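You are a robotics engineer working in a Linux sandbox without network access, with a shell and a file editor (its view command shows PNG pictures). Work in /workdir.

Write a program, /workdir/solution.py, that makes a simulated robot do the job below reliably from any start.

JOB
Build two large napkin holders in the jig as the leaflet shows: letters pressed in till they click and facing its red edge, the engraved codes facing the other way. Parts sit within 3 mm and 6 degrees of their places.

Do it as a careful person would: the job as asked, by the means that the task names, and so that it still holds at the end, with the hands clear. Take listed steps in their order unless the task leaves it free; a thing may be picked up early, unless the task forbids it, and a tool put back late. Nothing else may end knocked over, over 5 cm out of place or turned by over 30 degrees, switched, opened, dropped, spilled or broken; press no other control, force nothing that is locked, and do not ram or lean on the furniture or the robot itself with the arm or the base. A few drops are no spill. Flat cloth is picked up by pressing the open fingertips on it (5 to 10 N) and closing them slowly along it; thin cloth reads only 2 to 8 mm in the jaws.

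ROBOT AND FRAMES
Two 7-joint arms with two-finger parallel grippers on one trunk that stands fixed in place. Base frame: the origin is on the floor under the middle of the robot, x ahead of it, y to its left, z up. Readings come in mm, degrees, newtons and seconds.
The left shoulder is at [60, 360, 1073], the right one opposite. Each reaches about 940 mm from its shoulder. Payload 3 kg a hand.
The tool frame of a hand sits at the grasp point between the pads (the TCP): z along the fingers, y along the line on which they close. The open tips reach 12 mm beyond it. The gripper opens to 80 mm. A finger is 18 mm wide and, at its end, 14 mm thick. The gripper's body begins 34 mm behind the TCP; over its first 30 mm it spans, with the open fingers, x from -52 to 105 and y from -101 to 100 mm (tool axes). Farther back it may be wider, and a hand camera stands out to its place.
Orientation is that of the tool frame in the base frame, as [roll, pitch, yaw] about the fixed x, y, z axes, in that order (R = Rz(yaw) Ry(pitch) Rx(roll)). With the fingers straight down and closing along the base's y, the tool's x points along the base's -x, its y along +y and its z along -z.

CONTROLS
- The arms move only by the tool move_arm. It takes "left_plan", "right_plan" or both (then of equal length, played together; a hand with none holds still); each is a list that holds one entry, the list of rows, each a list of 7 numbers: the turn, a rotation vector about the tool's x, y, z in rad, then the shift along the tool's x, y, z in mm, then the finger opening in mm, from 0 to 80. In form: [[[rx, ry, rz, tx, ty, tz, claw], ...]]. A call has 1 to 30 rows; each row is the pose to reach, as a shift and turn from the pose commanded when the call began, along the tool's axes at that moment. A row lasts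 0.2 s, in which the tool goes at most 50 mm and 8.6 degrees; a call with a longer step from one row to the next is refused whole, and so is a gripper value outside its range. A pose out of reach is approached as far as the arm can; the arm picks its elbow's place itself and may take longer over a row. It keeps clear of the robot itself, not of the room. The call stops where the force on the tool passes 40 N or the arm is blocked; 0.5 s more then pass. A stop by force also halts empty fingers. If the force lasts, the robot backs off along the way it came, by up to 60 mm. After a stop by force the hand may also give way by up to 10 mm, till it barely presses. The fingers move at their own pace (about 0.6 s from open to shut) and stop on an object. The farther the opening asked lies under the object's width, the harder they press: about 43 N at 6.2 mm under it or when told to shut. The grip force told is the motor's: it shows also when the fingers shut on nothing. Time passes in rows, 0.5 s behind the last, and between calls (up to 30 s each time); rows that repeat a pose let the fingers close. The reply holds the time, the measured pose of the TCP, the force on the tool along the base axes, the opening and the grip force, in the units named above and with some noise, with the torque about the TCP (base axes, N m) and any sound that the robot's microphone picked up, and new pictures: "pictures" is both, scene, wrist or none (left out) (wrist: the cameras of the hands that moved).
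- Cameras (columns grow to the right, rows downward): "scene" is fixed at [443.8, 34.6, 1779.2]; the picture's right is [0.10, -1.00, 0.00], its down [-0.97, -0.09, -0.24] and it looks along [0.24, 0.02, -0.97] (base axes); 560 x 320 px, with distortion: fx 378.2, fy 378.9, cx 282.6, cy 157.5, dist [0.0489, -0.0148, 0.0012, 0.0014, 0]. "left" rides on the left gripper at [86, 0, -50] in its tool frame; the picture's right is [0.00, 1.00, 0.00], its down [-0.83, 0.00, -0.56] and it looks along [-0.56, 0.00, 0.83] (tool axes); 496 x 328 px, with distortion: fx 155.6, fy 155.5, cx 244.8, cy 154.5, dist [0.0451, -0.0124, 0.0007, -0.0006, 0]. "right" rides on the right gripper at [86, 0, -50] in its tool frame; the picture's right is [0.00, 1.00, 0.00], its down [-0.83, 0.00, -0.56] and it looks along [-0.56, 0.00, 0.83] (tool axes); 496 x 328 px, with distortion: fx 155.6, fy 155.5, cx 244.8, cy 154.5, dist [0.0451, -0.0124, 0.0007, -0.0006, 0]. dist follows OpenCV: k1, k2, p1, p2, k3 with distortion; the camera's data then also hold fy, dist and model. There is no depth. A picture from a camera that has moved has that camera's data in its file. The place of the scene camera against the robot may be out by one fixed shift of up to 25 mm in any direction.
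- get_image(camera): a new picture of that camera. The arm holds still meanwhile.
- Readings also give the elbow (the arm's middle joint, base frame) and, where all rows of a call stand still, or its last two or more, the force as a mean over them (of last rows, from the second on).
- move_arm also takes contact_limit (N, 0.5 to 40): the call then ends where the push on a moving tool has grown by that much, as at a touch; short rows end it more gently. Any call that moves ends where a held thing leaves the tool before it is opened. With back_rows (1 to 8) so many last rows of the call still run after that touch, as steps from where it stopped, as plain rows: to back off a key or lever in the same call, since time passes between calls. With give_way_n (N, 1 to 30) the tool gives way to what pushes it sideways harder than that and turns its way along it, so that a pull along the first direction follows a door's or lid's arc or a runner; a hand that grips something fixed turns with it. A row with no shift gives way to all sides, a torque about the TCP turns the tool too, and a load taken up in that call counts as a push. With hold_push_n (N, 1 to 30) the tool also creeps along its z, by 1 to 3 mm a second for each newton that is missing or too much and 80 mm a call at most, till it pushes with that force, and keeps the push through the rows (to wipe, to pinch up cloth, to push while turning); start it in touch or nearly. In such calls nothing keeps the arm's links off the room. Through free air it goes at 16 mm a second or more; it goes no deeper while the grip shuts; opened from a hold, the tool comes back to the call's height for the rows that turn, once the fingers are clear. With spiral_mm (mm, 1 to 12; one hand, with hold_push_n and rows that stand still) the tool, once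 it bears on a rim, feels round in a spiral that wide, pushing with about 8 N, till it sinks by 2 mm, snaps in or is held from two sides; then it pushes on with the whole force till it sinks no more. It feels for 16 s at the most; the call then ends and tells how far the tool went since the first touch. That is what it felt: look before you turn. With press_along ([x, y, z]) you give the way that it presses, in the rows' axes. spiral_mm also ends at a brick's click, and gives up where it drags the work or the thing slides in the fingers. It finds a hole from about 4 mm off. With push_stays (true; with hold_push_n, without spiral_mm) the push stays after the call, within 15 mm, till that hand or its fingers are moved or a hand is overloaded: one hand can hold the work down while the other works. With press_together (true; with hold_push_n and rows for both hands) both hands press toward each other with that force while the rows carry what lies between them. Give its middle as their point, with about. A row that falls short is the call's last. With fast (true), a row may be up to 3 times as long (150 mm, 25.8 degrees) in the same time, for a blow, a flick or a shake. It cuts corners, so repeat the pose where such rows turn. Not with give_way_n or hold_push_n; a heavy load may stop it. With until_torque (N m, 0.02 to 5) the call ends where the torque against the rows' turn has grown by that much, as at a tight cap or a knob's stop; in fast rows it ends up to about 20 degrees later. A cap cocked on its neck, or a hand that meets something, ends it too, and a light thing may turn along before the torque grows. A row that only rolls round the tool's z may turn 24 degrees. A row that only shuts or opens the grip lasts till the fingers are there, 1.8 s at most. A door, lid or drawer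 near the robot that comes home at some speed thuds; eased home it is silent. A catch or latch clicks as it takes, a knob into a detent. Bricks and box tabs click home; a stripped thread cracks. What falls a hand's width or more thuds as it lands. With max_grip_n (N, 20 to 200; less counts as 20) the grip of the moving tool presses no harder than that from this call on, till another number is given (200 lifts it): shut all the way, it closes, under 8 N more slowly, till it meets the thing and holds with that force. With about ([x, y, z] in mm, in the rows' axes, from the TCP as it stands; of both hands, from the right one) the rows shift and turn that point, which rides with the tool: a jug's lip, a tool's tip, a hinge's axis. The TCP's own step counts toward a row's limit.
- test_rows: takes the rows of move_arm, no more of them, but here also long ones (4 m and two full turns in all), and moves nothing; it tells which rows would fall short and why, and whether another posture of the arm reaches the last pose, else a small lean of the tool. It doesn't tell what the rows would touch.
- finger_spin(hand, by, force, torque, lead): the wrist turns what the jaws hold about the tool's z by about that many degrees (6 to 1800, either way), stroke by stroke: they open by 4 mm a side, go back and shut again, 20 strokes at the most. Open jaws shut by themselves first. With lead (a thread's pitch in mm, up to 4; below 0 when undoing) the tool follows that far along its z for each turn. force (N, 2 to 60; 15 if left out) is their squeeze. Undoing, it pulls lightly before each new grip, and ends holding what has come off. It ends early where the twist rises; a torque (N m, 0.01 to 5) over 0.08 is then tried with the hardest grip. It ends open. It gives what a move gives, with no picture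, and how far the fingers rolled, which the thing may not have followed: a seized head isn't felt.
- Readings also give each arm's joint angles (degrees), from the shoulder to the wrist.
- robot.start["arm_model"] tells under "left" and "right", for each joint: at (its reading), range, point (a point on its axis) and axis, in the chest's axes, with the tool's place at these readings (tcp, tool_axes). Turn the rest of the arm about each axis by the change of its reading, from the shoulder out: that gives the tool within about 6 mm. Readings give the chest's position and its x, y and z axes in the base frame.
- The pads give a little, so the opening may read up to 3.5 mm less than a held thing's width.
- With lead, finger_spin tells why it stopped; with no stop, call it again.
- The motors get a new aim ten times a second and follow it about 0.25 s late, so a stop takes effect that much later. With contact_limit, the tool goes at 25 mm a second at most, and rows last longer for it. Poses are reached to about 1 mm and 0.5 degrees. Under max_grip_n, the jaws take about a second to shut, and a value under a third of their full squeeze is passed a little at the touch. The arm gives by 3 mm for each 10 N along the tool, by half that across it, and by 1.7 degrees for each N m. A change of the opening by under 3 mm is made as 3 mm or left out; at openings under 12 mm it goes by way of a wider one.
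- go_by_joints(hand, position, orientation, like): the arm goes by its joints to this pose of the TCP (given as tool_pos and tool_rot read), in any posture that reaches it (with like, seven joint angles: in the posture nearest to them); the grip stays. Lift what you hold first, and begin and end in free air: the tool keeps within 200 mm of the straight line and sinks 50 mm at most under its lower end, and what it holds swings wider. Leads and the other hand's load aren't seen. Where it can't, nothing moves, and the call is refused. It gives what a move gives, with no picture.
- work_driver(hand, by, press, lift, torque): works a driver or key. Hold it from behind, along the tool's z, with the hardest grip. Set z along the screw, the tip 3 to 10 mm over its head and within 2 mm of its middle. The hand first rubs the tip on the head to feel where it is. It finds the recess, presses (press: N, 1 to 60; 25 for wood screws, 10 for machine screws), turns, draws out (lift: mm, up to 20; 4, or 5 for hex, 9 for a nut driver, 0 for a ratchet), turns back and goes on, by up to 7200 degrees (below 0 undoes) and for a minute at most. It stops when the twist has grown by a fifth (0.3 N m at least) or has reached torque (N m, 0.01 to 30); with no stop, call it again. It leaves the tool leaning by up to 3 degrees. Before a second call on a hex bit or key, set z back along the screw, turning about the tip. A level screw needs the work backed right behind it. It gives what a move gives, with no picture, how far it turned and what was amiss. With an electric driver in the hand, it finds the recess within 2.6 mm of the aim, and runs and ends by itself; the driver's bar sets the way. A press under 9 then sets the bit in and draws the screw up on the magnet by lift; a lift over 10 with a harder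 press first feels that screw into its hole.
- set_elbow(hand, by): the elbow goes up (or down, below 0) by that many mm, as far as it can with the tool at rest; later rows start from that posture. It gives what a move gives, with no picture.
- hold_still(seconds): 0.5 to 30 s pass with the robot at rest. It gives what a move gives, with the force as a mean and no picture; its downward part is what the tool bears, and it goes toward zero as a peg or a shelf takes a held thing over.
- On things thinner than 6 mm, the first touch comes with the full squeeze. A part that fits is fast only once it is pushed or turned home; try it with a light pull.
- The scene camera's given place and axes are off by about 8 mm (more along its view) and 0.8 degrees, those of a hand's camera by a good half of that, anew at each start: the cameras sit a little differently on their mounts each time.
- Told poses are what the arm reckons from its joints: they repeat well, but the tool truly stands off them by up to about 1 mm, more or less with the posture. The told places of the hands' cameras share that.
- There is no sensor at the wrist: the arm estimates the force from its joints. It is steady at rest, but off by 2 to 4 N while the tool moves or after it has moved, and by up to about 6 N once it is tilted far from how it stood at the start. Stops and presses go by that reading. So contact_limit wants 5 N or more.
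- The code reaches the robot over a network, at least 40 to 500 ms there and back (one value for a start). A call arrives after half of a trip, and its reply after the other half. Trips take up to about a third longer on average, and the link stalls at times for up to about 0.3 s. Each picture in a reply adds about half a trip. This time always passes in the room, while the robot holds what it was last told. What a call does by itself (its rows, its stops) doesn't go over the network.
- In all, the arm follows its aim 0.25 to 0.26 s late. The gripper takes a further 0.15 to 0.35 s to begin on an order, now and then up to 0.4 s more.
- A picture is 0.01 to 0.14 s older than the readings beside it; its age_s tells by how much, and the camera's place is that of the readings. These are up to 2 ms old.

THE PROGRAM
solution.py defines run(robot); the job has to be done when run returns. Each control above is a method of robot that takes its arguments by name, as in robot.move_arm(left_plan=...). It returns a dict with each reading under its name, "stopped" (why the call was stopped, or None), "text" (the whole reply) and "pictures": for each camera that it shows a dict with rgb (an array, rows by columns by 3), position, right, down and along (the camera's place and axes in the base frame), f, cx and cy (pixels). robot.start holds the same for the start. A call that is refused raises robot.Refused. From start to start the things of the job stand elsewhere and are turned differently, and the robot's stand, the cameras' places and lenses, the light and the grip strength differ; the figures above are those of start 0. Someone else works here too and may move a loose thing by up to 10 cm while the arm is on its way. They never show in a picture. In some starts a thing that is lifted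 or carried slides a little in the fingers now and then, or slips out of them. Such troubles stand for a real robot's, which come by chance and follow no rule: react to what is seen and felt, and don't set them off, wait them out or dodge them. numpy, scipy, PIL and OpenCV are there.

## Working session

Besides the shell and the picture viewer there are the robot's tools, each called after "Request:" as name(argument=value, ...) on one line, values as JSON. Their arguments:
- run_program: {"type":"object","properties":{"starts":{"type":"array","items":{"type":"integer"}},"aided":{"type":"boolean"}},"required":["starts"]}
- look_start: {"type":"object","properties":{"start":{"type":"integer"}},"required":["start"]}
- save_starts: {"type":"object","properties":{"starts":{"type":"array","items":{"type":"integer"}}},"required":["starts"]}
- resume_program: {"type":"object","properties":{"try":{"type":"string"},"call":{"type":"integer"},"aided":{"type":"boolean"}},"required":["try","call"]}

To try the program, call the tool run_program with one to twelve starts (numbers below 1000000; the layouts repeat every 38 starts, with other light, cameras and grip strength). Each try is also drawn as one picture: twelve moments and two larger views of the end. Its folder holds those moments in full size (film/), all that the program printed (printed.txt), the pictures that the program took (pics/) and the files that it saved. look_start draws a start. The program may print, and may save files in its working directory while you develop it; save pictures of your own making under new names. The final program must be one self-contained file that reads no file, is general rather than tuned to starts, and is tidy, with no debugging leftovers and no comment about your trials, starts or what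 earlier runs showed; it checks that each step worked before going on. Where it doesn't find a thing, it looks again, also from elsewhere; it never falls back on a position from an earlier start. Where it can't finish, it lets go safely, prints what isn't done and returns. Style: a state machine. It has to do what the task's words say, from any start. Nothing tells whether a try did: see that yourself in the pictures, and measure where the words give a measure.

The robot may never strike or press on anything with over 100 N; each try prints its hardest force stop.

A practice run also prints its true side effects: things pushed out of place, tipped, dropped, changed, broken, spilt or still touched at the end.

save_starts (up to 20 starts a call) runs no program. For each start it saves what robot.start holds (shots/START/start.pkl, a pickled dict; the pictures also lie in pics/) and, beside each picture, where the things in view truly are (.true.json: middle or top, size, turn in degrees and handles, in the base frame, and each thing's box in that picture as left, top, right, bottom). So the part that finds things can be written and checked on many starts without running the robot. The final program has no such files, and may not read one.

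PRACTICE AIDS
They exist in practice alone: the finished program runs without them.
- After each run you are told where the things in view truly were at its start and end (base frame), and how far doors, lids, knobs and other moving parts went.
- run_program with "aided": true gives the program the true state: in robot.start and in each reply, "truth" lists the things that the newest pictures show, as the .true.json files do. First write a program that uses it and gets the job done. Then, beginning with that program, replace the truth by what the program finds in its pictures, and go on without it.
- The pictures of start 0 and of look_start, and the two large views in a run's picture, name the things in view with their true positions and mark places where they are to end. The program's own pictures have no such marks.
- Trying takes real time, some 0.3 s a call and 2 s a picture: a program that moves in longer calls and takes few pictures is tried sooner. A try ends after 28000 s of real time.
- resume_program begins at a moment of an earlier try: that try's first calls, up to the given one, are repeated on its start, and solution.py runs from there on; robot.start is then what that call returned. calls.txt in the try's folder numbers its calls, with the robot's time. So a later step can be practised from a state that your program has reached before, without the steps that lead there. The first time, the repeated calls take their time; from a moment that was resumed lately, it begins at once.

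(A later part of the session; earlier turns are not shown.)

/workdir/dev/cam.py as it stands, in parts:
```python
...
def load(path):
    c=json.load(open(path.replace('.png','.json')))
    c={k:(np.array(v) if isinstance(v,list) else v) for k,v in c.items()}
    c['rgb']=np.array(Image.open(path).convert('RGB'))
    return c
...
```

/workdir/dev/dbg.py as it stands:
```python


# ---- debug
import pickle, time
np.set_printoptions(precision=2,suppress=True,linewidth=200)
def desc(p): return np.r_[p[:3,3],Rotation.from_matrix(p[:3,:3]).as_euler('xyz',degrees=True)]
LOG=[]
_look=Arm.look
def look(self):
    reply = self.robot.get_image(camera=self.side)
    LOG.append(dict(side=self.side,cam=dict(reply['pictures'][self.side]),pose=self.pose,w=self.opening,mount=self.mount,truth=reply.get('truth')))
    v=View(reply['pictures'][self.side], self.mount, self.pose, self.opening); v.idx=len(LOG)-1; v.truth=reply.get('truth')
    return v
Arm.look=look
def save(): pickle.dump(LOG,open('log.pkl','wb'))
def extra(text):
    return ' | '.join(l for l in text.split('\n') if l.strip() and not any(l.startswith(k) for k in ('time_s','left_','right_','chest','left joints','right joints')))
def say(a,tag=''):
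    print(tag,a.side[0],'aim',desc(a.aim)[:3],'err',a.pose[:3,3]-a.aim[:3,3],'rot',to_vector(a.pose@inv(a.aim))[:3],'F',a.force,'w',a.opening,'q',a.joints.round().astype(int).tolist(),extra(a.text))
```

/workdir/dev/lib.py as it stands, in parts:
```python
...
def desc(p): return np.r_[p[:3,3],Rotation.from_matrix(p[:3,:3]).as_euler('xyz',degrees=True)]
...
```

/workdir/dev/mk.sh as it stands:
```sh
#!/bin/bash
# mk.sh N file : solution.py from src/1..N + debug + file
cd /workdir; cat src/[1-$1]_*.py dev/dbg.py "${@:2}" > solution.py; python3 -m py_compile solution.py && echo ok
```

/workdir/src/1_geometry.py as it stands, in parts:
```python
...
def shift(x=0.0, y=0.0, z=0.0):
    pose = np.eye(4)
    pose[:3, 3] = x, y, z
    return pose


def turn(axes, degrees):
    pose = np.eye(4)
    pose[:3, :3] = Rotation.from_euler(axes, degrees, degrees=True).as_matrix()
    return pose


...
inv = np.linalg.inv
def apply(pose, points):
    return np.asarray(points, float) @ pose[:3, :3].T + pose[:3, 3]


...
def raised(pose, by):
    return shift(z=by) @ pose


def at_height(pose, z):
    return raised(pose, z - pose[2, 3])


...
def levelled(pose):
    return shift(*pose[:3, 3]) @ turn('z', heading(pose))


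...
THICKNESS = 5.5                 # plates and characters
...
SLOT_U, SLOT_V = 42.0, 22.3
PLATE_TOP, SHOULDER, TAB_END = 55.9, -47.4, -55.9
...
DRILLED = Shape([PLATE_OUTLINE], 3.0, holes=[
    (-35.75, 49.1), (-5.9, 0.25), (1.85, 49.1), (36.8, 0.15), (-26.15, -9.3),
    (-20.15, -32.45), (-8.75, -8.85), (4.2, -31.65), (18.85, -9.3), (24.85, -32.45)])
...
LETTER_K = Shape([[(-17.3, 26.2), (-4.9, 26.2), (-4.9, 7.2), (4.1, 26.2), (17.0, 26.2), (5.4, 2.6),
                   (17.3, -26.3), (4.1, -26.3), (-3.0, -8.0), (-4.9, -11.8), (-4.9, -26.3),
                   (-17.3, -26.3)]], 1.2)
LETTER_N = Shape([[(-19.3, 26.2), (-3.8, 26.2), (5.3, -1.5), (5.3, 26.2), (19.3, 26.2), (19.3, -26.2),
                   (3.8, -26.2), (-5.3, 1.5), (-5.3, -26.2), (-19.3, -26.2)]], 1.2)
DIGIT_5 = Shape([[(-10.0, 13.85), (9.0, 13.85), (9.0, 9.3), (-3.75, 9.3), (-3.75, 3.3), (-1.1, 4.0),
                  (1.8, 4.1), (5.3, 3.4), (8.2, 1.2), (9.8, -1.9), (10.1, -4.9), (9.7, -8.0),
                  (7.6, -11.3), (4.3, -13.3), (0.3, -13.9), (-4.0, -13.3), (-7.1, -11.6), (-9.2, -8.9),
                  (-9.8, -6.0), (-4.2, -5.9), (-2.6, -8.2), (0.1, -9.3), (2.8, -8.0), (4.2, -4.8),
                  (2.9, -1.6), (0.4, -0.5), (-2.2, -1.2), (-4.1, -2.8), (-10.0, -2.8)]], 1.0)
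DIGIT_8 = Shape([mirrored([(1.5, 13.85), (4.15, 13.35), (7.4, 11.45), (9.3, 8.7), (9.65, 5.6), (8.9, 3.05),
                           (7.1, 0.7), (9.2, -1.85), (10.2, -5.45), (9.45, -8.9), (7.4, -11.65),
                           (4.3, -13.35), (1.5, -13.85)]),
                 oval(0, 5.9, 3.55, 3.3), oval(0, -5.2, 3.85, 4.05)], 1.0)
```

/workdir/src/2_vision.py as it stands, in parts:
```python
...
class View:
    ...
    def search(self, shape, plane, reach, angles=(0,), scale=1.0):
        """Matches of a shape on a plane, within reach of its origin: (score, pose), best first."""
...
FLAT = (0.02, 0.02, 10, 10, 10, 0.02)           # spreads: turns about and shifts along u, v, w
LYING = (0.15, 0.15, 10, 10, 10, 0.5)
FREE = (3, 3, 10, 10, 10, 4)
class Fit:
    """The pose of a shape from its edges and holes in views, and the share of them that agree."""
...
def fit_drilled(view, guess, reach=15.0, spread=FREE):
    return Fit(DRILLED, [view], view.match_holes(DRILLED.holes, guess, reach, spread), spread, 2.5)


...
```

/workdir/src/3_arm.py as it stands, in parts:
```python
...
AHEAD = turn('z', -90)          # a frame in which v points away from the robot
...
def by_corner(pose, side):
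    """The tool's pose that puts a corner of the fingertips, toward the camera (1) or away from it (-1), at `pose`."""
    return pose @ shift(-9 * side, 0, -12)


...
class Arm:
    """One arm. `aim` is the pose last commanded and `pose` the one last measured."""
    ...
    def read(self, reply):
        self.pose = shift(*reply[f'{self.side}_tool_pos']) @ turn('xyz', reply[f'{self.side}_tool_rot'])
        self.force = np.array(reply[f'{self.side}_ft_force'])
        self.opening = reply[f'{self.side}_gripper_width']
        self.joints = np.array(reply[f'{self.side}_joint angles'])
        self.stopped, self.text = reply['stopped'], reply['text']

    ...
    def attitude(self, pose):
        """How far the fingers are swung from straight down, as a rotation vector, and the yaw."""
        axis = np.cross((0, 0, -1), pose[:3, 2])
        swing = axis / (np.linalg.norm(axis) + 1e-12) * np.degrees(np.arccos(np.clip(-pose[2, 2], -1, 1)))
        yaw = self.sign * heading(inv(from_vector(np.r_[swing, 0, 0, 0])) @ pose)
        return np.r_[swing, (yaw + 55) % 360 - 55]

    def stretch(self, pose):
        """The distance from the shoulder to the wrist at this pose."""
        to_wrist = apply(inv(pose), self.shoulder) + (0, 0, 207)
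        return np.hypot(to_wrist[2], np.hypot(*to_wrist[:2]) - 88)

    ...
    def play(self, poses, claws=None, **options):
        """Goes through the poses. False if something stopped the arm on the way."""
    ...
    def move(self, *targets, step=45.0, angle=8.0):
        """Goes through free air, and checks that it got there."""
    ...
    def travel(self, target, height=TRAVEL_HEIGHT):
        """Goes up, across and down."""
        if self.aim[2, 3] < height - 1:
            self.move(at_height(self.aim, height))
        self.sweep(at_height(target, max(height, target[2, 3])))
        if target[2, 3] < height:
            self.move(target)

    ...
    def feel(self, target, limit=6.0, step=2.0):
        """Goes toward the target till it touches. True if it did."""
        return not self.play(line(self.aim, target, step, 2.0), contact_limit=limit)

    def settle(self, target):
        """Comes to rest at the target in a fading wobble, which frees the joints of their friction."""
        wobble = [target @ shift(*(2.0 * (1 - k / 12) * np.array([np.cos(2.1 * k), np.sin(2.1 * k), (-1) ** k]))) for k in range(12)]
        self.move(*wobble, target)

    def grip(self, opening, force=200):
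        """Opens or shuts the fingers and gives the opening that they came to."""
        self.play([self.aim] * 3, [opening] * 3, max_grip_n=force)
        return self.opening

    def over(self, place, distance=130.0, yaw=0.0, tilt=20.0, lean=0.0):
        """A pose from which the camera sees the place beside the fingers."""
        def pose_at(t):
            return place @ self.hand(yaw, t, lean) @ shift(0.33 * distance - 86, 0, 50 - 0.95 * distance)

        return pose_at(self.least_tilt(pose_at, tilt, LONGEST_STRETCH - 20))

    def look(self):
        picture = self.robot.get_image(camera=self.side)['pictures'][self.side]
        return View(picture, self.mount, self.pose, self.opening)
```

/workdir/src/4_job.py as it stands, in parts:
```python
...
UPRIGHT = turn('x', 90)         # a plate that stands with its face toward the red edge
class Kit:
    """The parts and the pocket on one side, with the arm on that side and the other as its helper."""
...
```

Request:
run_program(starts=[36,17], aided=true)

```text
start 36: the program ran to its end; ended at 387 s after 241 calls; force stops 0; side effects: none; picture: runs/018_start36/film.png
truly, at the start (base frame, mm): large slotted foot middle [505.0, 270.0, 758.0], turned -90.0 degrees; large engraved plate middle [595.0, 270.0, 804.0], turned -90.0 degrees; large drilled plate middle [728.0, 270.0, 797.0], turned -90.0 degrees; large slotted foot middle [505.0, -360.0, 758.0], turned -90.0 degrees; large engraved plate middle [595.0, -360.0, 804.0], turned -90.0 degrees; large drilled plate middle [728.0, -360.0, 797.0], turned -90.0 degrees; large letter k middle [576.0, 96.0, 755.0], turned -90.0 degrees; large letter n middle [576.0, 24.0, 755.0], turned -90.0 degrees; large digit eight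 middle [508.0, 60.0, 755.0], turned -90.0 degrees; large digit five middle [508.0, 112.0, 755.0], turned -90.0 degrees; large digit eight middle [508.0, 8.0, 755.0], turned -90.0 degrees; large letter k middle [576.0, -186.0, 755.0], turned -90.0 degrees; large letter n middle [576.0, -114.0, 755.0], turned -90.0 degrees; large digit eight middle [508.0, -98.0, 755.0], turned -90.0 degrees; large digit five middle [508.0, -202.0, 755.0], turned -90.0 degrees; large digit eight middle [508.0, -150.0, 755.0], turned -90.0 degrees
truly, at the end (base frame, mm): large slotted foot middle [704.0, 49.0, 753.0], turned -90.0 degrees; large engraved plate middle [595.0, 270.0, 804.0], turned -90.0 degrees; large drilled plate middle [682.0, -140.0, 805.0], turned -90.0 degrees; large slotted foot middle [704.0, -141.0, 753.0], turned -90.0 degrees; large engraved plate middle [595.0, -360.0, 804.0], turned -90.0 degrees; large drilled plate middle [682.0, 49.0, 805.0], turned -90.0 degrees; large letter k middle [576.0, 96.0, 755.0], turned -90.0 degrees; large letter n middle [576.0, 24.0, 755.0], turned -90.0 degrees; large digit eight middle [508.0, 60.0, 755.0], turned -90.0 degrees; large digit five middle [508.0, 112.0, 755.0], turned -90.0 degrees; large digit eight middle [508.0, 8.0, 755.0], turned -90.0 degrees; large letter k middle [576.0, -186.0, 755.0], turned -90.0 degrees; large letter n middle [576.0, -114.0, 755.0], turned -90.0 degrees; large digit eight middle [508.0, -98.0, 755.0], turned -90.0 degrees; large digit five middle [508.0, -202.0, 755.0], turned -90.0 degrees; large digit eight middle [508.0, -150.0, 755.0], turned -90.0 degrees

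   4.0 [ 0.22  3.25  0.1  -0.02 -0.17  0.01] [-2.6  0.4  0.5] 
   2.5 [-0.28  1.65  0.19  0.14 -0.05  0.01] [-0.4  0.2  1.7] 
   1.0 [-0.01  0.34  0.4  -0.03 -0.17  0.11] [-0.8  1.9  0.7] 
   -0.5 [-0.01  0.14  0.1  -0.03 -0.17  0.11] [-2.3  1.6  4.1] 
   -2.0 [-0.08  0.05  0.19  0.06 -0.11  0.01] [-2.1  2.8  5.7] 
   -3.5 [-0.08 -0.05 -0.01  0.06 -0.11  0.01] [-3.5  3.3 10.1] 
standing [ -0.24 -25.07  46.7   90.27  -0.18  -0.29] 0.6706586826347305 10 0.2
find [728.3  270.48 799.7   -0.02  -0.13 -90.08] 0.79 0.9 10
tab 0 l aim [670.47 312.57 802.7 ] err [-0.07 -0.07  0.2 ] rot [ 0.3  -0.2  -0.02] F [-2.   0.3  0.5] w 39.8 q [26, 37, -22, 112, 23, 35, -190] 
shut l aim [670.47 312.57 802.7 ] err [ 0.03 -0.07  0.2 ] rot [ 0.3  -0.2  -0.02] F [-2.   0.1  0.5] w 26.4 q [26, 37, -22, 112, 23, 35, -190] 
held [-0.8  -0.32 -0.    0.33 -0.11 -0.02] 0.5616438356164384 8
held [-0.02  0.21 -0.9  -0.44  0.24 -0.05] 0.44594594594594594 8
meeting l aim [596.39  41.11 882.46] err [-0.89 -0.41 -0.86] rot [ 0.13  0.03 -0.21] F [ 0.  -0.2  1.8] w 26.4 q [34, 32, 8, 129, -138, 78, -16] 
taken r aim [603.01 -48.67 982.97] err [ 0.49 -0.33  0.43] rot [-0.08  0.35  0.15] F [-0.9 -1.5  1.4] w 5.2 q [43, 16, -20, 116, 55, 48, -104] 
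 l aim [596.39  41.11 882.46] err [-0.89 -0.41 -0.86] rot [ 0.13  0.03 -0.21] F [ 0.  -0.2  1.8] w 26.4 q [34, 32, 8, 129, -138, 78, -16] 
held [ 0.16 -0.06 -0.45  0.47  0.66 -0.12] 0.5775862068965517 8
hover r aim [ 682.34 -187.9   870.63] err [-0.44 -0.8  -0.43] rot [-0.21  0.23 -0.29] F [-1.4  1.5  1.3] w 5.2 q [29, 34, -23, 106, 62, 56, -123] 
plate [-0.27  0.51 -1.53 -0.21 -0.12 -0.17] 0.3413173652694611 10 foot [ 1.24  1.66  0.42  0.01 -0.01 -0.37] 0.5038461538461538
   10.0 [ 0.71  9.89  0.38 -0.23 -0.29  0.04] [ 0.5 -0.2 -2.5] 
   8.5 [ 0.61  9.19  0.38 -0.23 -0.29  0.04] [ 1.5  0.2 -3.8] 
   7.0 [ 0.34  7.87  0.15 -0.15 -0.25 -0.06] [ 2.   0.4 -2.5] 
   5.5 [ 0.23  5.67  0.06 -0.15 -0.35 -0.06] [-0.3 -0.3 -1.8] 
   4.0 [ 0.21  4.49  0.18 -0.23 -0.29  0.04] [-1.1 -1.7 -2.4] 
   2.5 [ 0.36  3.45  0.32 -0.06 -0.21 -0.16] [ 0.2 -0.5 -2. ] 
   1.0 [ 0.43  2.17  0.26 -0.15 -0.35 -0.06] [-0.7  0.1 -0.6] 
   -0.5 [ 0.53  2.07  0.24 -0.06 -0.31 -0.06] [-0.3  0.4  2.9] 
   -2.0 [ 0.54  2.07  0.15 -0.15 -0.25 -0.06] [-0.7  0.6  4.8] 
   -3.5 [ 0.46  2.06  0.05 -0.15 -0.25 -0.16] [-1.1  0.9  8.7] 
   -5.0 [ 0.46  2.06 -0.35 -0.15 -0.25 -0.16] [-1.4  0.9 10.7] 
standing [  0.36 -25.85  48.3   90.1    0.    -0.1 ] 0.5508982035928144 10 0.2653846153846154

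start 17: the program crashed; ended at 318 s after 223 calls; force stops 0; side effects: nh plate0 is still touched; picture: runs/018_start17/film.png
truly, at the start (base frame, mm): large slotted foot middle [655.0, 370.0, 758.0], turned -90.0 degrees; large engraved plate middle [745.0, 370.0, 804.0], turned -90.0 degrees; large drilled plate middle [878.0, 370.0, 797.0], turned -90.0 degrees; large slotted foot middle [655.0, -260.0, 758.0], turned -90.0 degrees; large engraved plate middle [745.0, -260.0, 804.0], turned -90.0 degrees; large drilled plate middle [878.0, -260.0, 797.0], turned -90.0 degrees; large letter k middle [726.0, 196.0, 755.0], turned -90.0 degrees; large letter n middle [726.0, 124.0, 755.0], turned -90.0 degrees; large digit eight middle [658.0, 160.0, 755.0], turned -90.0 degrees; large digit five middle [658.0, 212.0, 755.0], turned -90.0 degrees; large digit eight middle [658.0, 108.0, 755.0], turned -90.0 degrees; large letter k middle [726.0, -86.0, 755.0], turned -90.0 degrees; large letter n middle [726.0, -14.0, 755.0], turned -90.0 degrees; large digit eight middle [658.0, 2.0, 755.0], turned -90.0 degrees; large digit five middle [658.0, -102.0, 755.0], turned -90.0 degrees; large digit eight middle [658.0, -50.0, 755.0], turned -90.0 degrees
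truly, at the end (base frame, mm): large slotted foot middle [855.0, 149.0, 753.0], turned -90.0 degrees; large engraved plate middle [745.0, 370.0, 804.0], turned -90.0 degrees; large drilled plate middle [838.0, -40.0, 828.0], turned -88.0 degrees; large slotted foot middle [859.0, -40.0, 757.0], turned -88.0 degrees; large engraved plate middle [745.0, -260.0, 804.0], turned -90.0 degrees; large drilled plate middle [832.0, 149.0, 805.0], turned -90.0 degrees; large letter k middle [726.0, 196.0, 755.0], turned -90.0 degrees; large letter n middle [726.0, 124.0, 755.0], turned -90.0 degrees; large digit eight middle [658.0, 160.0, 755.0], turned -90.0 degrees; large digit five middle [658.0, 212.0, 755.0], turned -90.0 degrees; large digit eight middle [658.0, 108.0, 755.0], turned -90.0 degrees; large letter k middle [726.0, -86.0, 755.0], turned -90.0 degrees; large letter n middle [726.0, -14.0, 755.0], turned -90.0 degrees; large digit eight middle [658.0, 2.0, 755.0], turned -90.0 degrees; large digit five middle [658.0, -102.0, 755.0], turned -90.0 degrees; large digit eight middle [658.0, -50.0, 755.0], turned -90.0 degrees
[ 0.37 -1.07 -0.38  0.26 -0.15  0.04] [-2.3  1.   8. ] 
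   -9.5 [ 0.25 -0.99 -0.31  0.34 -0.19  0.14] [-2.2  0.   9.4] 
   -11.0 [ 0.25 -1.09 -0.61  0.34 -0.19  0.14] [-2.7 -0.6 12.7] 
standing [ -1.58 -27.56  45.7   90.3   -0.17  -1.12] 0.7065868263473054 10 0.2230769230769231
find [876.33 369.54 800.94  -0.08  -0.37 -90.  ] 0.83 0.95 10
tab 0 l aim [818.43 411.54 803.94] err [-0.33  0.46  0.66] rot [-0.   0.  -0.1] F [ 0.6  2.3 -1. ] w 40.0 q [3, 59, -10, 67, 11, 55, -189] 
shut l aim [818.43 411.54 803.94] err [-0.33  0.36  0.66] rot [-0.   0.  -0.1] F [ 0.5  2.2 -0.9] w 26.4 q [3, 59, -10, 68, 11, 55, -189] 
held [-0.01  0.73  0.18 -0.18 -0.37  0.48] 0.4507042253521127 8
held [ 0.15  1.31 -1.57 -2.26  0.52 -0.28] 0.7397260273972602 8
meeting l aim [596.42  42.82 881.39] err [-0.42  0.78  0.01] rot [-0.24 -0.03 -0.07] F [ 2.1  0.9 -1.7] w 26.4 q [24, 33, 17, 130, -141, 82, -19] 
taken r aim [605.89 -47.11 985.24] err [ 0.31 -0.59 -0.04] rot [-0.1   0.07 -0.24] F [ 2.6 -1.   0.2] w 5.3 q [46, 17, -24, 114, 55, 51, -102] 
 l aim [596.42  42.82 881.39] err [-0.42  0.78  0.01] rot [-0.24 -0.03 -0.07] F [ 2.1  0.9 -1.7] w 26.4 q [24, 33, 17, 130, -141, 82, -19] 
held [-0.62  0.1   1.44  0.32 -0.11 -0.2 ] 0.5862068965517241 8
hover r aim [839.46 -88.35 874.49] err [-0.06 -0.95 -0.79] rot [ 0.08  0.26 -0.17] F [ 1.5  0.8 -0.5] w 5.3 q [19, 71, -17, 40, 54, 71, -97] 
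Traceback (most recent call last):
  File "solution.py", line 735, in run
    try: main(robot)
         ~~~~^^^^^^^
  File "solution.py", line 743, in main
    for k in kits: k.stand_drilled()
                   ~~~~~~~~~~~~~~~^^
  File "solution.py", line 673, in stand_drilled
    self.insert(DRILLED, held, -SLOT_V)
    ~~~~~~~~~~~^^^^^^^^^^^^^^^^^^^^^^^^
  File "solution.py", line 682, in insert
    helper.travel(helper.over(seat @ inv(UPRIGHT) @ shift(-self.out * 20, 0, -10), 200, 0, 60, 15))
    ~~~~~~~~~~~~~^^^^^^^^^^^^^^^^^^^^^^^^^^^^^^^^^^^^^^^^^^^^^^^^^^^^^^^^^^^^^^^^^^^^^^^^^^^^^^^^^^
  File "solution.py", line 510, in travel
    self.move(target)
    ~~~~~~~~~^^^^^^^^
  File "solution.py", line 495, in move
    raise Failed(f'the {self.side} arm did not get to its pose ({self.stopped or "out of reach"})')
<run_path>.Failed: the left arm did not get to its pose (out of reach)
```

```bash
cd /workdir; cut -c1-230 runs/018_start17/printed.txt | head -70; tail -5 runs/018_start17/calls.txt | cut -c1-300
```

```text
mount [-0.09 -0.2  -0.42  0.23 -2.22  2.77] 0.10651685548840834 22
pocket [854.39 150.26 750.09   0.     0.   -90.04] 0.9202453987730062
find [653.58 369.   764.56  -0.17   0.01 -90.  ] 0.94 1.0 0
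nudged l aim [682.36 369.   771.94] err [-0.76 -0.4   0.16] rot [0.1  0.4  0.32] F [2.8 0.6 1.4] w 0.0 q [31, 44, -29, 113, 48, 24, -33] 
find [643.98 368.78 764.26  -0.21  -0.02 -89.71] 0.94 1.0 0
at foot l aim [636.2  374.39 772.59] err [-1.   -0.39 -0.39] rot [-0.13 -0.1   0.24] F [1.2 2.2 0.6] w 79.6 q [12, 36, -16, 117, 54, 38, -137] 
shut l aim [636.2  374.39 772.59] err [-1.   -0.39  0.01] rot [-0.13 -0.1   0.24] F [ 1.1  2.5 -0.4] w 56.9 q [12, 36, -16, 117, 54, 38, -137] 
held [ 0.07 -2.31  0.79  3.68 -0.22  0.48] 0.815668202764977
held 8 [-0.   -0.01  0.11 -0.02  0.08 -0.03] 0.8110599078341014
down l aim [852.61 155.56 771.32] err [ 0.19  0.04 -0.02] rot [0.1  0.19 0.09] F [ 0.6  3.8 -0.8] w 56.9 q [17, 73, -12, 49, 37, 52, -98] stopped in row 7 (left hand): the force on the tool changed by as much as was asked; the com
left to go [-0.08  0.13  0.77 -0.19  0.1   0.09]
find [854.11 149.48 759.45  -0.36   0.07 -89.9 ] 0.9 1.0 0
foot in pocket [ 0.78 -0.28  9.36 -0.36  0.07  0.14]
mount [-0.21 -0.34  0.15  2.61 -1.83  3.19] 0.1055567494569371 22
pocket [856.42 -39.54 748.76   0.     0.   -89.93] 0.9757575757575757
find [ 656.16 -259.15  762.65   -0.01    0.07  -89.91] 0.77 0.96 0
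nudged r aim [ 684.94 -259.11  770.03] err [-0.64 -0.09 -0.53] rot [-0.    0.3   0.01] F [-0.7 -0.5  1.5] w 0.0 q [33, 43, -22, 112, 34, 21, -14] 
find [ 649.06 -259.36  762.49    0.01    0.05  -89.68] 0.78 0.98 0
at foot r aim [ 641.34 -265.05  770.83] err [-0.74 -0.35 -1.03] rot [-0.07  0.08 -0.08] F [ 0.3 -0.8  0.7] w 79.4 q [12, 36, -4, 117, 47, 30, -124] 
shut r aim [ 641.34 -265.05  770.83] err [-0.84 -0.25 -1.43] rot [-0.07  0.08 -0.08] F [ 0.4 -0.6  0.7] w 57.2 q [12, 36, -4, 117, 47, 30, -124] 
held [-0.08 -0.39  1.01  2.26 -0.02  0.19] 0.7246376811594203
held 17 [-0.24 -0.12  0.32 -0.01 -0.05 -0.06] 0.8627450980392157
down r aim [849.76 -45.76 775.72] err [-0.16 -0.64  0.08] rot [-0.09  0.2  -0.1 ] F [ 1.1 -0.6  2.4] w 57.2 q [23, 74, -5, 50, 30, 36, -91] stopped in row 6 (right hand): the force on the tool changed by as much as was asked; the 
left to go [ 0.68 -0.23  4.8  -0.2  -0.09 -0.1 ]
find [859.71 -39.   761.22   6.73   0.   -87.96] 0.78 1.0 0
foot in pocket [-0.53  3.29 12.45  6.73  0.    1.97]
find [ 878.63 -259.35  799.42   -0.08    0.11  -89.92] 0.81 0.98 10
tab 0 r aim [ 820.79 -301.43  802.42] err [-1.09 -0.37 -0.22] rot [0.1  0.2  0.12] F [ 0.6 -0.6  0.7] w 40.0 q [11, 60, -10, 66, 11, 55, -181] 
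shut r aim [ 820.79 -301.43  802.42] err [-0.99 -0.27 -0.12] rot [0.1  0.2  0.12] F [ 0.3 -0.3  1. ] w 26.4 q [11, 60, -10, 66, 11, 55, -181] 
held [-0.46 -0.41 -0.48 -0.02 -0.03 -0.13] 0.43661971830985913 8
held [-0.08 -0.53 -1.39 -0.59 -0.31 -0.03] 0.38028169014084506 8
meeting r aim [596.68 -42.86 881.61] err [-0.08 -0.64  0.49] rot [-0.01  0.13  0.17] F [ 1.4 -1.   1.5] w 26.4 q [27, 32, 14, 130, -141, 79, -18] 
taken l aim [604.73  47.44 983.82] err [-0.33  0.06  0.08] rot [ 0.07  0.18 -0.09] F [ 1.7  3.2 -2.1] w 5.3 q [46, 17, -24, 116, 55, 49, -104] 
 r aim [596.68 -42.86 881.61] err [-0.08 -0.64  0.49] rot [-0.01  0.13  0.17] F [ 1.4 -1.   1.5] w 26.4 q [27, 32, 14, 130, -141, 79, -18] 
held [-0.56 -0.84 -1.27  0.15 -0.06 -0.22] 0.5084745762711864 7
hover l aim [831.39 197.49 872.82] err [-0.39 -0.09  0.18] rot [-0.07 -0.1  -0.17] F [ 1.9  4.4 -1.5] w 5.3 q [18, 61, -24, 59, 61, 72, -109] 
plate [ 0.09 -0.17 -1.11 -0.23 -0.09  0.14] 0.6107784431137725 10 foot [-0.81  1.51 -0.39  0.14 -0.08 -0.  ] 0.4576923076923077
   10.0 [ 0.35 11.12  0.35  0.1  -0.17  0.14] [ 0.5 -0.3 -1.2] 
   8.5 [ 0.55  9.42  0.05  0.1  -0.17  0.14] [ 0.8 -0.5 -2.7] 
   7.0 [ 0.42  7.81  0.25  0.1  -0.17  0.24] [-1.6  0.  -0.4] 
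   5.5 [ 0.38  7.58  0.25  0.1  -0.17  0.44] [-0.7  1.3  2. ] 
   4.0 [ 0.42  7.25  0.04  0.1  -0.27  0.64] [0.7 1.3 3.7] 
   2.5 [ 0.27  2.83  0.22  0.26 -0.15  0.04] [ 2.  -0.6 -2.6] 
   1.0 [-0.05  2.12 -0.16  0.18 -0.11  0.14] [0.1 0.8 0.6] 
   -0.5 [ 0.25  0.92  0.05  0.1  -0.17  0.14] [-0.6 -0.5  0.3] 
   -2.0 [ 0.15 -0.78  0.05  0.1  -0.17  0.14] [ 0.4 -0.2 -0.4] 
   -3.5 [ 0.37 -1.06 -0.03  0.02 -0.22  0.04] [-0.7 -0.1  2.7] 
   -5.0 [ 0.37 -1.07  0.02  0.26 -0.15  0.04] [-0.8  0.8  3.1] 
   -6.5 [ 0.37 -1.07 -0.35  0.1  -0.17  0.04] [-2.2  0.6  4.9] 
   -8.0 [ 0.37 -1.07 -0.38  0.26 -0.15  0.04] [-2.3  1.   8. ] 
   -9.5 [ 0.25 -0.99 -0.31  0.34 -0.19  0.14] [-2.2  0.   9.4] 
   -11.0 [ 0.25 -1.09 -0.61  0.34 -0.19  0.14] [-2.7 -0.6 12.7] 
standing [ -1.58 -27.56  45.7   90.3   -0.17  -1.12] 0.7065868263473054 10 0.2230769230769231
find [876.33 369.54 800.94  -0.08  -0.37 -90.  ] 0.83 0.95 10
tab 0 l aim [818.43 411.54 803.94] err [-0.33  0.46  0.66] rot [-0.   0.  -0.1] F [ 0.6  2.3 -1. ] w 40.0 q [3, 59, -10, 67, 11, 55, -189] 
shut l aim [818.43 411.54 803.94] err [-0.33  0.36  0.66] rot [-0.   0.  -0.1] F [ 0.5  2.2 -0.9] w 26.4 q [3, 59, -10, 68, 11, 55, -189] 
held [-0.01  0.73  0.18 -0.18 -0.37  0.48] 0.4507042253521127 8
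held [ 0.15  1.31 -1.57 -2.26  0.52 -0.28] 0.7397260273972602 8
meeting l aim [596.42  42.82 881.39] err [-0.42  0.78  0.01] rot [-0.24 -0.03 -0.07] F [ 2.1  0.9 -1.7] w 26.4 q [24, 33, 17, 130, -141, 82, -19] 
taken r aim [605.89 -47.11 985.24] err [ 0.31 -0.59 -0.04] rot [-0.1   0.07 -0.24] F [ 2.6 -1.   0.2] w 5.3 q [46, 17, -24, 114, 55, 51, -102] 
 l aim [596.42  42.82 881.39] err [-0.42  0.78  0.01] rot [-0.24 -0.03 -0.07] F [ 2.1  0.9 -1.7] w 26.4 q [24, 33, 17, 130, -141, 82, -19] 
held [-0.62  0.1   1.44  0.32 -0.11 -0.2 ] 0.5862068965517241 8
hover r aim [839.46 -88.35 874.49] err [-0.06 -0.95 -0.79] rot [ 0.08  0.26 -0.17] F [ 1.5  0.8 -0.5] w 5.3 q [19, 71, -17, 40, 54, 71, -97] 
Traceback (most recent call last):
  File "solution.py", line 735, in run
    try: main(robot)
219 311.3 s move_arm
220 312.9 s move_arm
221 312.9 s get_image
222 316.9 s move_arm
223 317.8 s move_arm
```

View /workdir/runs/018_start17/film.png

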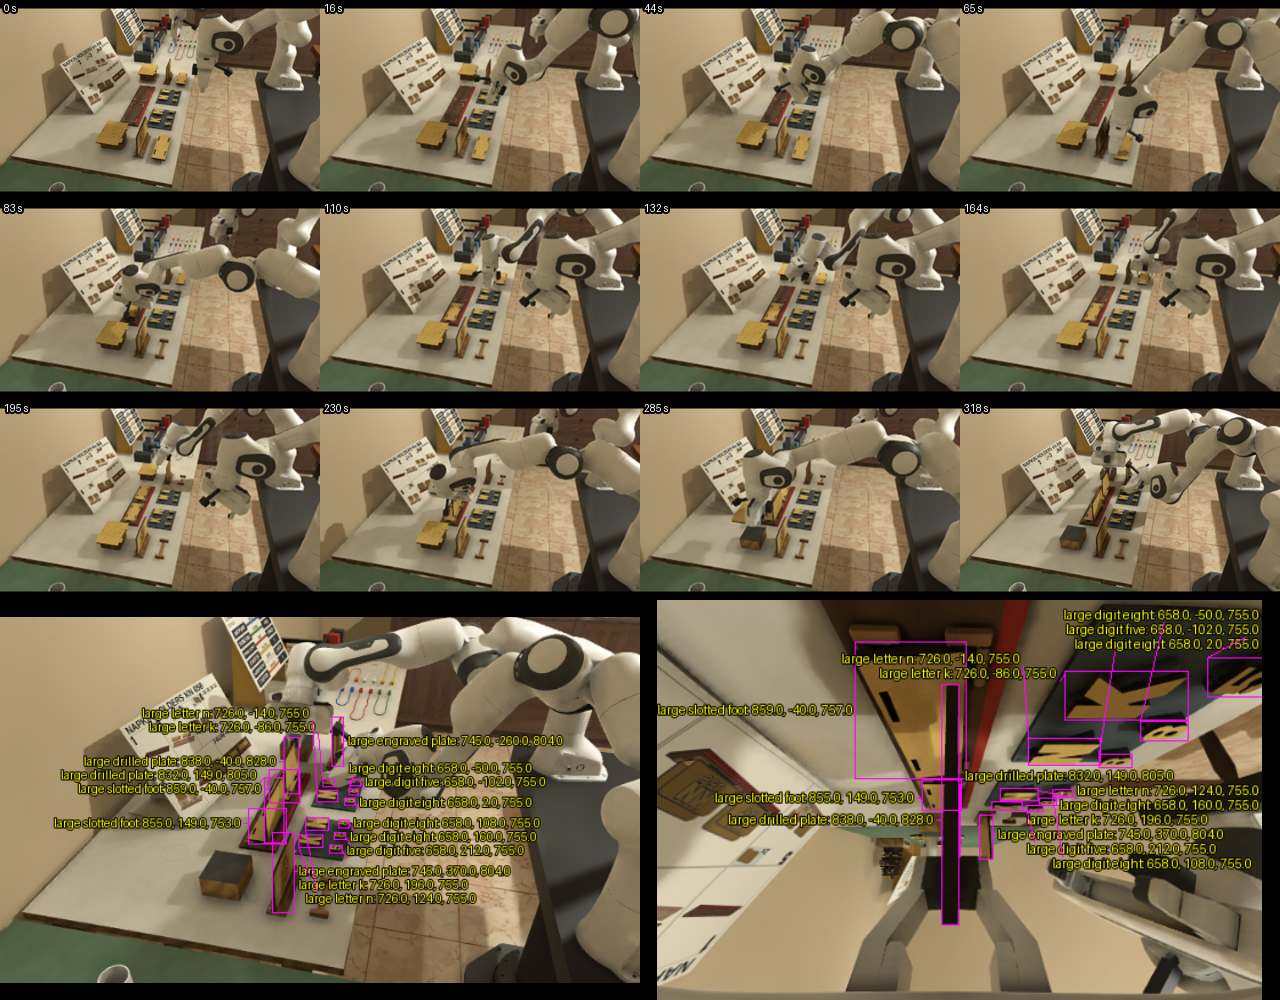

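```bash
cd /workdir; cat dev/kin.py | head -60; cat > dev/clear.py <<'E'
exec(open('/workdir/dev/lib.py').read())
from scipy.spatial import cKDTree, ConvexHull
def surf(corners,step=4.0):
    corners=np.array(corners,float); h=ConvexHull(corners); out=[]
    for s in h.simplices:
        a,b,c=corners[s]; n=int(max(np.linalg.norm(b-a),np.linalg.norm(c-a),np.linalg.norm(c-b))/step)+1
        i,j=np.mgrid[:n+1,:n+1]; m=i+j<=n; out.append(a+np.outer(i[m]/n,b-a)+np.outer(j[m]/n,c-a))
    p=np.vstack(out); _,k=np.unique(np.round(p/step*1.2),axis=0,return_index=True); return np.vstack([p[k],corners])
def bx(x,y,z): return [(a,b,c) for a in x for b in y for c in z]
def fingers(o):
    P=[]
    for s in (-1,1):
        P.append(surf(bx((-9,9),(s*o/2,s*(o/2+14)),(-9,12)),2))
        P.append(surf(bx((-9.5,9.5),(s*(o/2+7),s*(o/2+14)),(-9,))+bx((-12,12),(s*(o/2+12),s*(o/2+31)),(-36,)),3))
    return np.vstack(P)
BODY=surf(bx((-20,20),(-101,101),(-34,))+bx((-31,31),(-101,101),(-100,-107)))
BLOCK=surf(bx((-52,-29),(-17,17),(-44,-81)))
CAM=np.vstack([surf([(x,y,z) for x,z in ((94,-49),(111,-70),(94,-83),(77,-62)) for y in (-12,12)]),surf(bx((25,90),(-6,6),(-62,-78)))])
LINK=surf([(43*np.cos(a),43*np.sin(a),z) for a in np.arange(16)*np.pi/8 for z in (-107,-260)],6)
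PARTS=dict(body=BODY,block=BLOCK,cam=CAM,link=LINK)
def hand(o): return np.vstack([fingers(o),BODY,BLOCK,CAM,LINK])
def boxdist(p,lo,hi):
    d=np.maximum(np.array(lo)-p,p-np.array(hi)); return np.where((d<0).all(1),d.max(1),np.linalg.norm(np.maximum(d,0),axis=1)).min()
class FakeRobot:
    start=pickle.load(open('/workdir/shots/36/start.pkl','rb'))
L,R=Arm(FakeRobot,'left'),Arm(FakeRobot,'right')
LAYOUTS=[(505,-45),(505,-95),(505,105),(505,5),(555,-45),(555,-95),(555,105),(555,5),(555,55),(605,-45),(605,-95),(605,105),(605,5),(605,55),(655,-45),(655,5),(655,55)]
SEATS=dict(K=(-20.32,24.74),N=(19.27,24.47),f=(-0.73,-20.9),l=(-23.12,-20.84),r=(21.9,-20.84))
def tipgrip(arm,u,v,d,t): return by_corner(shift(u,v,-d)@arm.hand(0,t),1 if t<0 else -1) if t else shift(u,v,-d)@arm.hand(0,0)@shift(0,0,-12)
E
cat > /tmp/a.py <<'E'
exec(open('dev/clear.py').read())
print(L.shoulder,R.shoulder)
for t in (-27,9): print(t, desc(tipgrip(L,0,0,0,t)), apply(tipgrip(L,0,0,0,t),[(9,0,12),(-9,0,12)]))
E
python3 /tmp/a.py
```

```text
import numpy as np
from scipy.spatial.transform import Rotation as Rot
def wrist_dist(hand,p,R):
    S=np.array([60,360 if hand=='left' else -360,1073.]); z=R[:,2]; v=np.array(p)-207*z-S; a=v@z; b=np.sqrt(v@v-a*a)
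    return np.hypot(a,b-88)
[  60.1  360.1 1073.1] [  60.1 -359.9 1073.1]
-27 [ -0.    -2.57  14.78 180.    27.    90.  ] [[  0.     0.     0.  ]
 [ -0.   -16.04   8.17]]
9 [  0.     7.01  13.26 180.    -9.    90.  ] [[ 0.   17.78  2.82]
 [ 0.    0.    0.  ]]
```

```bash
cd /workdir; cat > /tmp/a.py <<'E'
exec(open('dev/clear.py').read())
GR=dict(l=(0,10,4.7,-28,19),r=(0,10,4.7,-28,19),f=(0,12,2.5,-28,19),K=(-4,-5,4,10,26),N=(0,-12,2.5,7,39))
def presser(arm):
    P=[]
    for c,(u,v,d,t,o) in GR.items():
        for w in (5.5,15,25):
            P.append(apply(shift(*SEATS[c],w)@tipgrip(arm,u,v,d,t),hand(o+4)))
        for w in (5.5,20):
            P.append(apply(shift(*SEATS[c],w)@tipgrip(arm,0,0,0,-28 if c in 'lrf' else -5),hand(0)))
    return np.vstack(P)
H=hand(0)
for arm,helper in ((L,R),(R,L)):
    T=cKDTree(presser(arm)); inn=arm.sign   # +u is inner for the left kit
    res=[]
    for az in (40,50,60,70,80,90):
      for el in (30,40,50,60,70):
        for roll in (0,90,180,270):
            # jig-like frame: u right, v away, w up
            O=turn('z',inn*az)@turn('x',90-el)@turn('z',helper.sign*roll)@turn('xz',(180,90))
            pts=apply(O,H); tips=apply(O,bx((-9,9),(-14,14),(12,))); low=tips[tips[:,2]<tips[:,2].min()+.1].mean(0)
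            pose=shift(inn*58,2.75,55.9)@shift(*-low)@O     # relative to plate centre, in level frame
            p=apply(inv(UPRIGHT)@pose,H)
            d1=T.query(p)[0].min()
            d2=boxdist(p*(inn,1,1),(115,-60,-5.5),(265,55.9,5.5))
            st=max(helper.stretch(shift(F+175.3,cy+arm.sign*95,804.4)@AHEAD@pose) for F,cy in LAYOUTS)
            W=shift(780,arm.sign*95,804.4)@AHEAD@pose
            res.append((az,el,roll,d1,d2,st,*helper.attitude(W)[3:],*apply(inv(UPRIGHT)@pose,(86,0,-50))))
    res=np.array(res); res=res[(res[:,5]<712)&(res[:,3:5].min(1)>6)]
    print(arm.side); print(res[np.argsort(-res[:,3:5].min(1))][:25])
E
python3 /tmp/a.py
```

```text
left
[[ 70.    40.   180.     7.8   14.81 709.88 110.   149.14  36.77  30.42]]
right
[]
```

```bash
cd /workdir; cat > /tmp/a.py <<'E'
exec(open('dev/clear.py').read())
GR=dict(l=(0,10,4.7,-28,19),r=(0,10,4.7,-28,19),f=(0,12,2.5,-28,19),K=(-4,-5,4,10,26),N=(0,-12,2.5,7,39))
def presser(arm):
    P=[]
    for c,(u,v,d,t,o) in GR.items():
        for w in (5.5,15,25):
            P.append(apply(shift(*SEATS[c],w)@tipgrip(arm,u,v,d,t),hand(o+4)))
        for w in (5.5,20):
            P.append(apply(shift(*SEATS[c],w)@tipgrip(arm,0,0,0,-28 if c in 'lrf' else -5),hand(0)))
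    return np.vstack(P)
H=hand(0)
for arm,helper in ((L,R),(R,L)):
    T=cKDTree(presser(arm)); inn=arm.sign   # +u is inner for the left kit
    res=[]
    for az in (30,45,55,65,75,90):
      for el in (25,35,45,55):
        for roll in range(0,360,30):
            O=turn('z',inn*az)@turn('x',90-el)@turn('z',helper.sign*roll)@turn('xz',(180,90))
            pts=apply(O,H); tips=apply(O,bx((-9,9),(-14,14),(12,))); low=tips[tips[:,2]<tips[:,2].min()+.1].mean(0)
            pose=shift(inn*60,2.75,55.9)@shift(*-low)@O     # relative to plate centre, in level frame
            st=max(helper.stretch(shift(F+175.3,cy+arm.sign*95,804.4)@AHEAD@pose) for F,cy in LAYOUTS)
            if st>722: continue
            p=apply(inv(UPRIGHT)@pose,H)
            d1=T.query(p)[0].min()
            d2=boxdist(p*(inn,1,1),(115,-60,-5.5),(265,55.9,5.5))
            W=shift(780,arm.sign*95,804.4)@AHEAD@pose
            res.append((az,el,roll,d1,d2,st,*helper.attitude(W)[3:],*apply(inv(UPRIGHT)@pose,(86,0,-50))))
    res=np.array(res)
    print(arm.side); print(res[np.argsort(-res[:,3:5].min(1))][:16])
E
python3 /tmp/a.py
```

```text
left
[[ 75.    45.     0.    14.2    9.19 721.42 285.    37.46 166.92  -8.79]
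 [ 75.    45.   180.    14.2    6.39 721.42 105.   154.94  45.29  22.69]
 [ 75.    35.    30.     5.76   7.33 707.56 -45.    68.75 164.59 -37.03]
 [ 75.    35.   180.     8.83   5.71 711.97 105.   151.72  28.39  21.83]
 [ 65.    35.   180.     5.19  19.03 698.52 115.   146.06  28.39  37.38]
 [ 65.    35.     0.     5.19   5.06 698.52 295.    56.64 169.28  -4.31]
 [ 55.    55.    90.     2.79  16.57 719.54  35.   129.06 114.72 -59.38]
 [ 75.    35.   210.     2.21   8.23 707.56 135.   129.02  42.57  68.15]
 [ 45.    55.    60.     4.22   2.12 716.86  15.   103.84 140.89 -65.37]
 [ 45.    55.   240.     4.01   2.12 716.86 195.    48.32  91.56  89.78]
 [ 75.    25.   180.     1.54   3.77 706.45 105.   145.71  12.32  20.22]
 [ 65.    25.   180.     1.42  10.47 692.51 115.   140.42  12.32  34.75]
 [ 65.    25.     0.     1.42   2.48 692.51 295.    74.54 168.2    4.03]
 [ 65.    45.    90.     4.42   1.08 711.14  25.   127.11 109.64 -66.35]
 [ 65.    45.   270.     4.65   1.08 711.14 205.    54.42 109.64  89.54]
 [ 30.    45.    60.     0.83  17.26 697.5   30.   126.03 141.9  -38.93]]
right
[[  75.     45.      0.      9.21    9.19  717.39  285.    -37.46  166.92   -8.79]
 [  75.     45.    180.      9.21    6.39  717.39  105.   -154.94   45.29   22.69]
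 [  75.     35.    180.      9.29    5.71  708.05  105.   -151.72   28.39   21.83]
 [  75.     35.     30.      4.71    7.33  703.56  -45.    -68.75  164.59  -37.03]
 [  55.     55.     90.      2.22   16.57  715.02   35.   -129.06  114.72  -59.38]
 [  45.     55.     60.      3.68    1.95  712.19   15.   -103.84  140.89  -65.37]
 [  75.     25.    180.      1.71    3.77  702.63  105.   -145.71   12.32   20.22]
 [  65.     35.    180.      1.32   19.03  694.29  115.   -146.06   28.39   37.38]
 [  65.     35.      0.      1.32    5.15  694.29  295.    -56.64  169.28   -4.31]
 [  65.     25.      0.      1.16    2.74  688.3   295.    -74.54  168.2     4.03]
 [  65.     25.    180.      1.16   10.47  688.3   115.   -140.42   12.32   34.75]
 [  65.     45.    270.      2.37    1.08  706.86  205.    -54.42  109.64   89.54]
 [  65.     45.     90.      2.37    1.08  706.86   25.   -127.11  109.64  -66.35]
 [  55.     55.    330.      0.94   26.39  719.1   275.     -8.94  157.89    4.68]
 [  55.     55.    150.      0.94   12.02  719.1    95.   -158.22   72.45    4.22]
 [  75.     35.    210.      0.94    8.23  703.56  135.   -129.02   42.57   68.15]]
```

```bash
cd /workdir; cat > dev/st.py <<'E'
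import pickle,sys,glob,numpy as np
s=pickle.load(open(glob.glob(f'/workdir/runs/{sys.argv[1]}*/state.pkl')[0],'rb'))
print('STATE=',repr([[np.round(m,6).tolist() for m in k] for k in s]))
E
python3 dev/st.py 018_start36 > dev/s36.py
cat > dev/c0.py <<'E'
def run(robot):
    try: main(robot)
    finally: save()
def setup(robot):
    arms=L,R=Arm(robot,'left'),Arm(robot,'right')
    kits=[Kit(a,b,np.array(s[1])) for (a,b),s in zip(((L,R),(R,L)),STATE)]
    kits[0].other,kits[1].other=kits[1],kits[0]
    for k,s in zip(kits,STATE):
        k.arm.mount,k.jig,k.pocket,k.foot=[np.array(m) for m in s[:4]]
        k.arm.claw=80.0 if k.arm.opening>78 else k.arm.opening
        k.plate=levelled(k.foot)@shift(0,-SLOT_V-THICKNESS/2,-SHOULDER)@UPRIGHT
    return kits
SEATS=dict(K=(-20.32,24.74),N=(19.27,24.47),f=(-0.73,-20.9),l=(-23.12,-20.84),r=(21.9,-20.84))
SHAPES=dict(K=LETTER_K,N=LETTER_N,f=DIGIT_5,l=DIGIT_8,r=DIGIT_8)
TRAY=dict(K=(141,-129.5),N=(69,-129.5),f=(157,-197.5),l=(105,-197.5),r=(53,-197.5))
def tipgrip(arm,u,v,d,t): return by_corner(shift(u,v,-d)@arm.hand(0,t),1 if t<0 else -1) if t else shift(u,v,-d)@arm.hand(0,0)@shift(0,0,-12)
def hold(k,az=70,el=42,push=22):
    h=k.helper
    h.travel(h.over(k.plate@inv(UPRIGHT)@shift(0,0,0),200,0,60,15))
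    plate=fit_drilled(h.look(),k.plate).pose
    print('helper sees',desc(inv(k.plate)@plate))
    h.grip(0)
    O=turn('z',-k.out*az)@turn('x',90-el)@turn('z',180)@turn('xz',(180,90))
    pose=levelled(plate@shift(-k.out*62,PLATE_TOP,-THICKNESS/2)@inv(UPRIGHT))@O@shift(-9,0,-12)
    h.travel(raised(pose,10),960)
    say(h,'above')
    h.feel(raised(pose,-6)); say(h,'touch'); print('touch at',h.pose[2,3]-pose[2,3])
    F0=h.force; z=h.pose[2,3]
    for d in (3,6,8):
        h.play([at_height(pose,z-d)]*3); say(h,f'press {d}')
    h.look()
E
cat > dev/e10.py <<'E'
def main(robot):
    k=setup(robot)[0]; a=k.arm
    hold(k)
    c='l'; g=tipgrip(a,0,10,4.7,-28)
    place=k.place(*TRAY[c],12.3)
    a.grip(34)
    a.travel(place@shift(0,0,70)@g,900)
    v1=a.look(); f1=Fit(SHAPES[c],[v1],v1.search(SHAPES[c],place,12,(-6,0,6),2.0)[0][1],FLAT)
    print('char',desc(inv(place)@f1.pose),f1.share)
    a.move(f1.pose@shift(0,0,30)@g)
    v2=a.look(); f2=Fit(SHAPES[c],[v2],f1.pose,FLAT); f=Fit(SHAPES[c],[v1,v2],f1.pose,LYING[:5]+(2,))
    print('char',desc(inv(place)@f2.pose),f2.share,desc(inv(place)@f.pose),f.share)
    char=levelled(f.pose)
    a.move(char@shift(0,0,8)@g); a.settle(char@g); say(a,'at')
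    a.grip(0); say(a,'shut'); held=inv(a.pose)@char
    a.move(raised(a.aim,30)); a.look()
    def at(w,du=0,dv=0): return k.plate@shift(*SEATS[c])@shift(du,dv,w)@inv(held)
    a.travel(at(70),900); say(a,'front')
    v1=a.look(); f=fit_drilled(v1,k.plate); print('plate',desc(inv(k.plate)@f.pose),f.holes,f.share); k.plate=f.pose
    a.move(at(30)); v2=a.look(); f=fit_drilled(v2,k.plate); print('plate',desc(inv(k.plate)@f.pose),f.holes,f.share)
    f=Fit(DRILLED,[v1,v2],k.plate,FREE,2.5); print('plate',desc(inv(k.plate)@f.pose),f.holes,f.share); k.plate=f.pose
    a.settle(at(14)); a.look(); k.helper.look(); F0=a.force
    for w in np.arange(13,-8,-1.0):
        a.play([at(w)]*3)
        print('  ',w,desc(inv(k.plate@shift(*SEATS[c]))@a.pose@held),a.force-F0,extra(a.text))
        if 'snap' in a.text: break
    a.look(); k.helper.look()
    a.move(a.pose); a.grip(30); a.move(at(40)); a.look()
E
dev/mk.sh 4 dev/s36.py dev/c0.py dev/e10.py
```

```text
ok
```

Request:
resume_program(try="018_start36", call=241, aided=true)

```text
start 36: the program crashed; ended at 402 s after 7 calls; force stops 0; side effects: none; picture: runs/019_start36/film.png
truly, at the start (base frame, mm): large slotted foot middle [505.0, 270.0, 758.0], turned -90.0 degrees; large engraved plate middle [595.0, 270.0, 804.0], turned -90.0 degrees; large drilled plate middle [728.0, 270.0, 797.0], turned -90.0 degrees; large slotted foot middle [505.0, -360.0, 758.0], turned -90.0 degrees; large engraved plate middle [595.0, -360.0, 804.0], turned -90.0 degrees; large drilled plate middle [728.0, -360.0, 797.0], turned -90.0 degrees; large letter k middle [576.0, 96.0, 755.0], turned -90.0 degrees; large letter n middle [576.0, 24.0, 755.0], turned -90.0 degrees; large digit eight middle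 [508.0, 60.0, 755.0], turned -90.0 degrees; large digit five middle [508.0, 112.0, 755.0], turned -90.0 degrees; large digit eight middle [508.0, 8.0, 755.0], turned -90.0 degrees; large letter k middle [576.0, -186.0, 755.0], turned -90.0 degrees; large letter n middle [576.0, -114.0, 755.0], turned -90.0 degrees; large digit eight middle [508.0, -98.0, 755.0], turned -90.0 degrees; large digit five middle [508.0, -202.0, 755.0], turned -90.0 degrees; large digit eight middle [508.0, -150.0, 755.0], turned -90.0 degrees
truly, at the end (base frame, mm): large slotted foot middle [704.0, 49.0, 753.0], turned -90.0 degrees; large engraved plate middle [595.0, 270.0, 804.0], turned -90.0 degrees; large drilled plate middle [682.0, -140.0, 805.0], turned -90.0 degrees; large slotted foot middle [704.0, -141.0, 753.0], turned -90.0 degrees; large engraved plate middle [595.0, -360.0, 804.0], turned -90.0 degrees; large drilled plate middle [682.0, 49.0, 805.0], turned -90.0 degrees; large letter k middle [576.0, 96.0, 755.0], turned -90.0 degrees; large letter n middle [576.0, 24.0, 755.0], turned -90.0 degrees; large digit eight middle [508.0, 60.0, 755.0], turned -90.0 degrees; large digit five middle [508.0, 112.0, 755.0], turned -90.0 degrees; large digit eight middle [508.0, 8.0, 755.0], turned -90.0 degrees; large letter k middle [576.0, -186.0, 755.0], turned -90.0 degrees; large letter n middle [576.0, -114.0, 755.0], turned -90.0 degrees; large digit eight middle [508.0, -98.0, 755.0], turned -90.0 degrees; large digit five middle [508.0, -202.0, 755.0], turned -90.0 degrees; large digit eight middle [508.0, -150.0, 755.0], turned -90.0 degrees
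helper sees [-0.22 -0.09  0.38  0.02  0.21  0.1 ]
Traceback (most recent call last):
  File "solution.py", line 736, in run
    try: main(robot)
         ~~~~^^^^^^^
  File "solution.py", line 768, in main
    hold(k)
    ~~~~^^^
  File "solution.py", line 759, in hold
    h.travel(raised(pose,10),960)
    ~~~~~~~~^^^^^^^^^^^^^^^^^^^^^
  File "solution.py", line 508, in travel
    self.sweep(at_height(target, max(height, target[2, 3])))
    ~~~~~~~~~~^^^^^^^^^^^^^^^^^^^^^^^^^^^^^^^^^^^^^^^^^^^^^^
  File "solution.py", line 502, in sweep
    self.move(*[from_vector(np.r_[x[:3], x[4:]]) @ AHEAD @ self.hand(x[3]) for x in steps], target)
    ~~~~~~~~~^^^^^^^^^^^^^^^^^^^^^^^^^^^^^^^^^^^^^^^^^^^^^^^^^^^^^^^^^^^^^^^^^^^^^^^^^^^^^^^^^^^^^^
  File "solution.py", line 495, in move
    raise Failed(f'the {self.side} arm did not get to its pose ({self.stopped or "out of reach"})')
<run_path>.Failed: the right arm did not get to its pose (out of reach)
```

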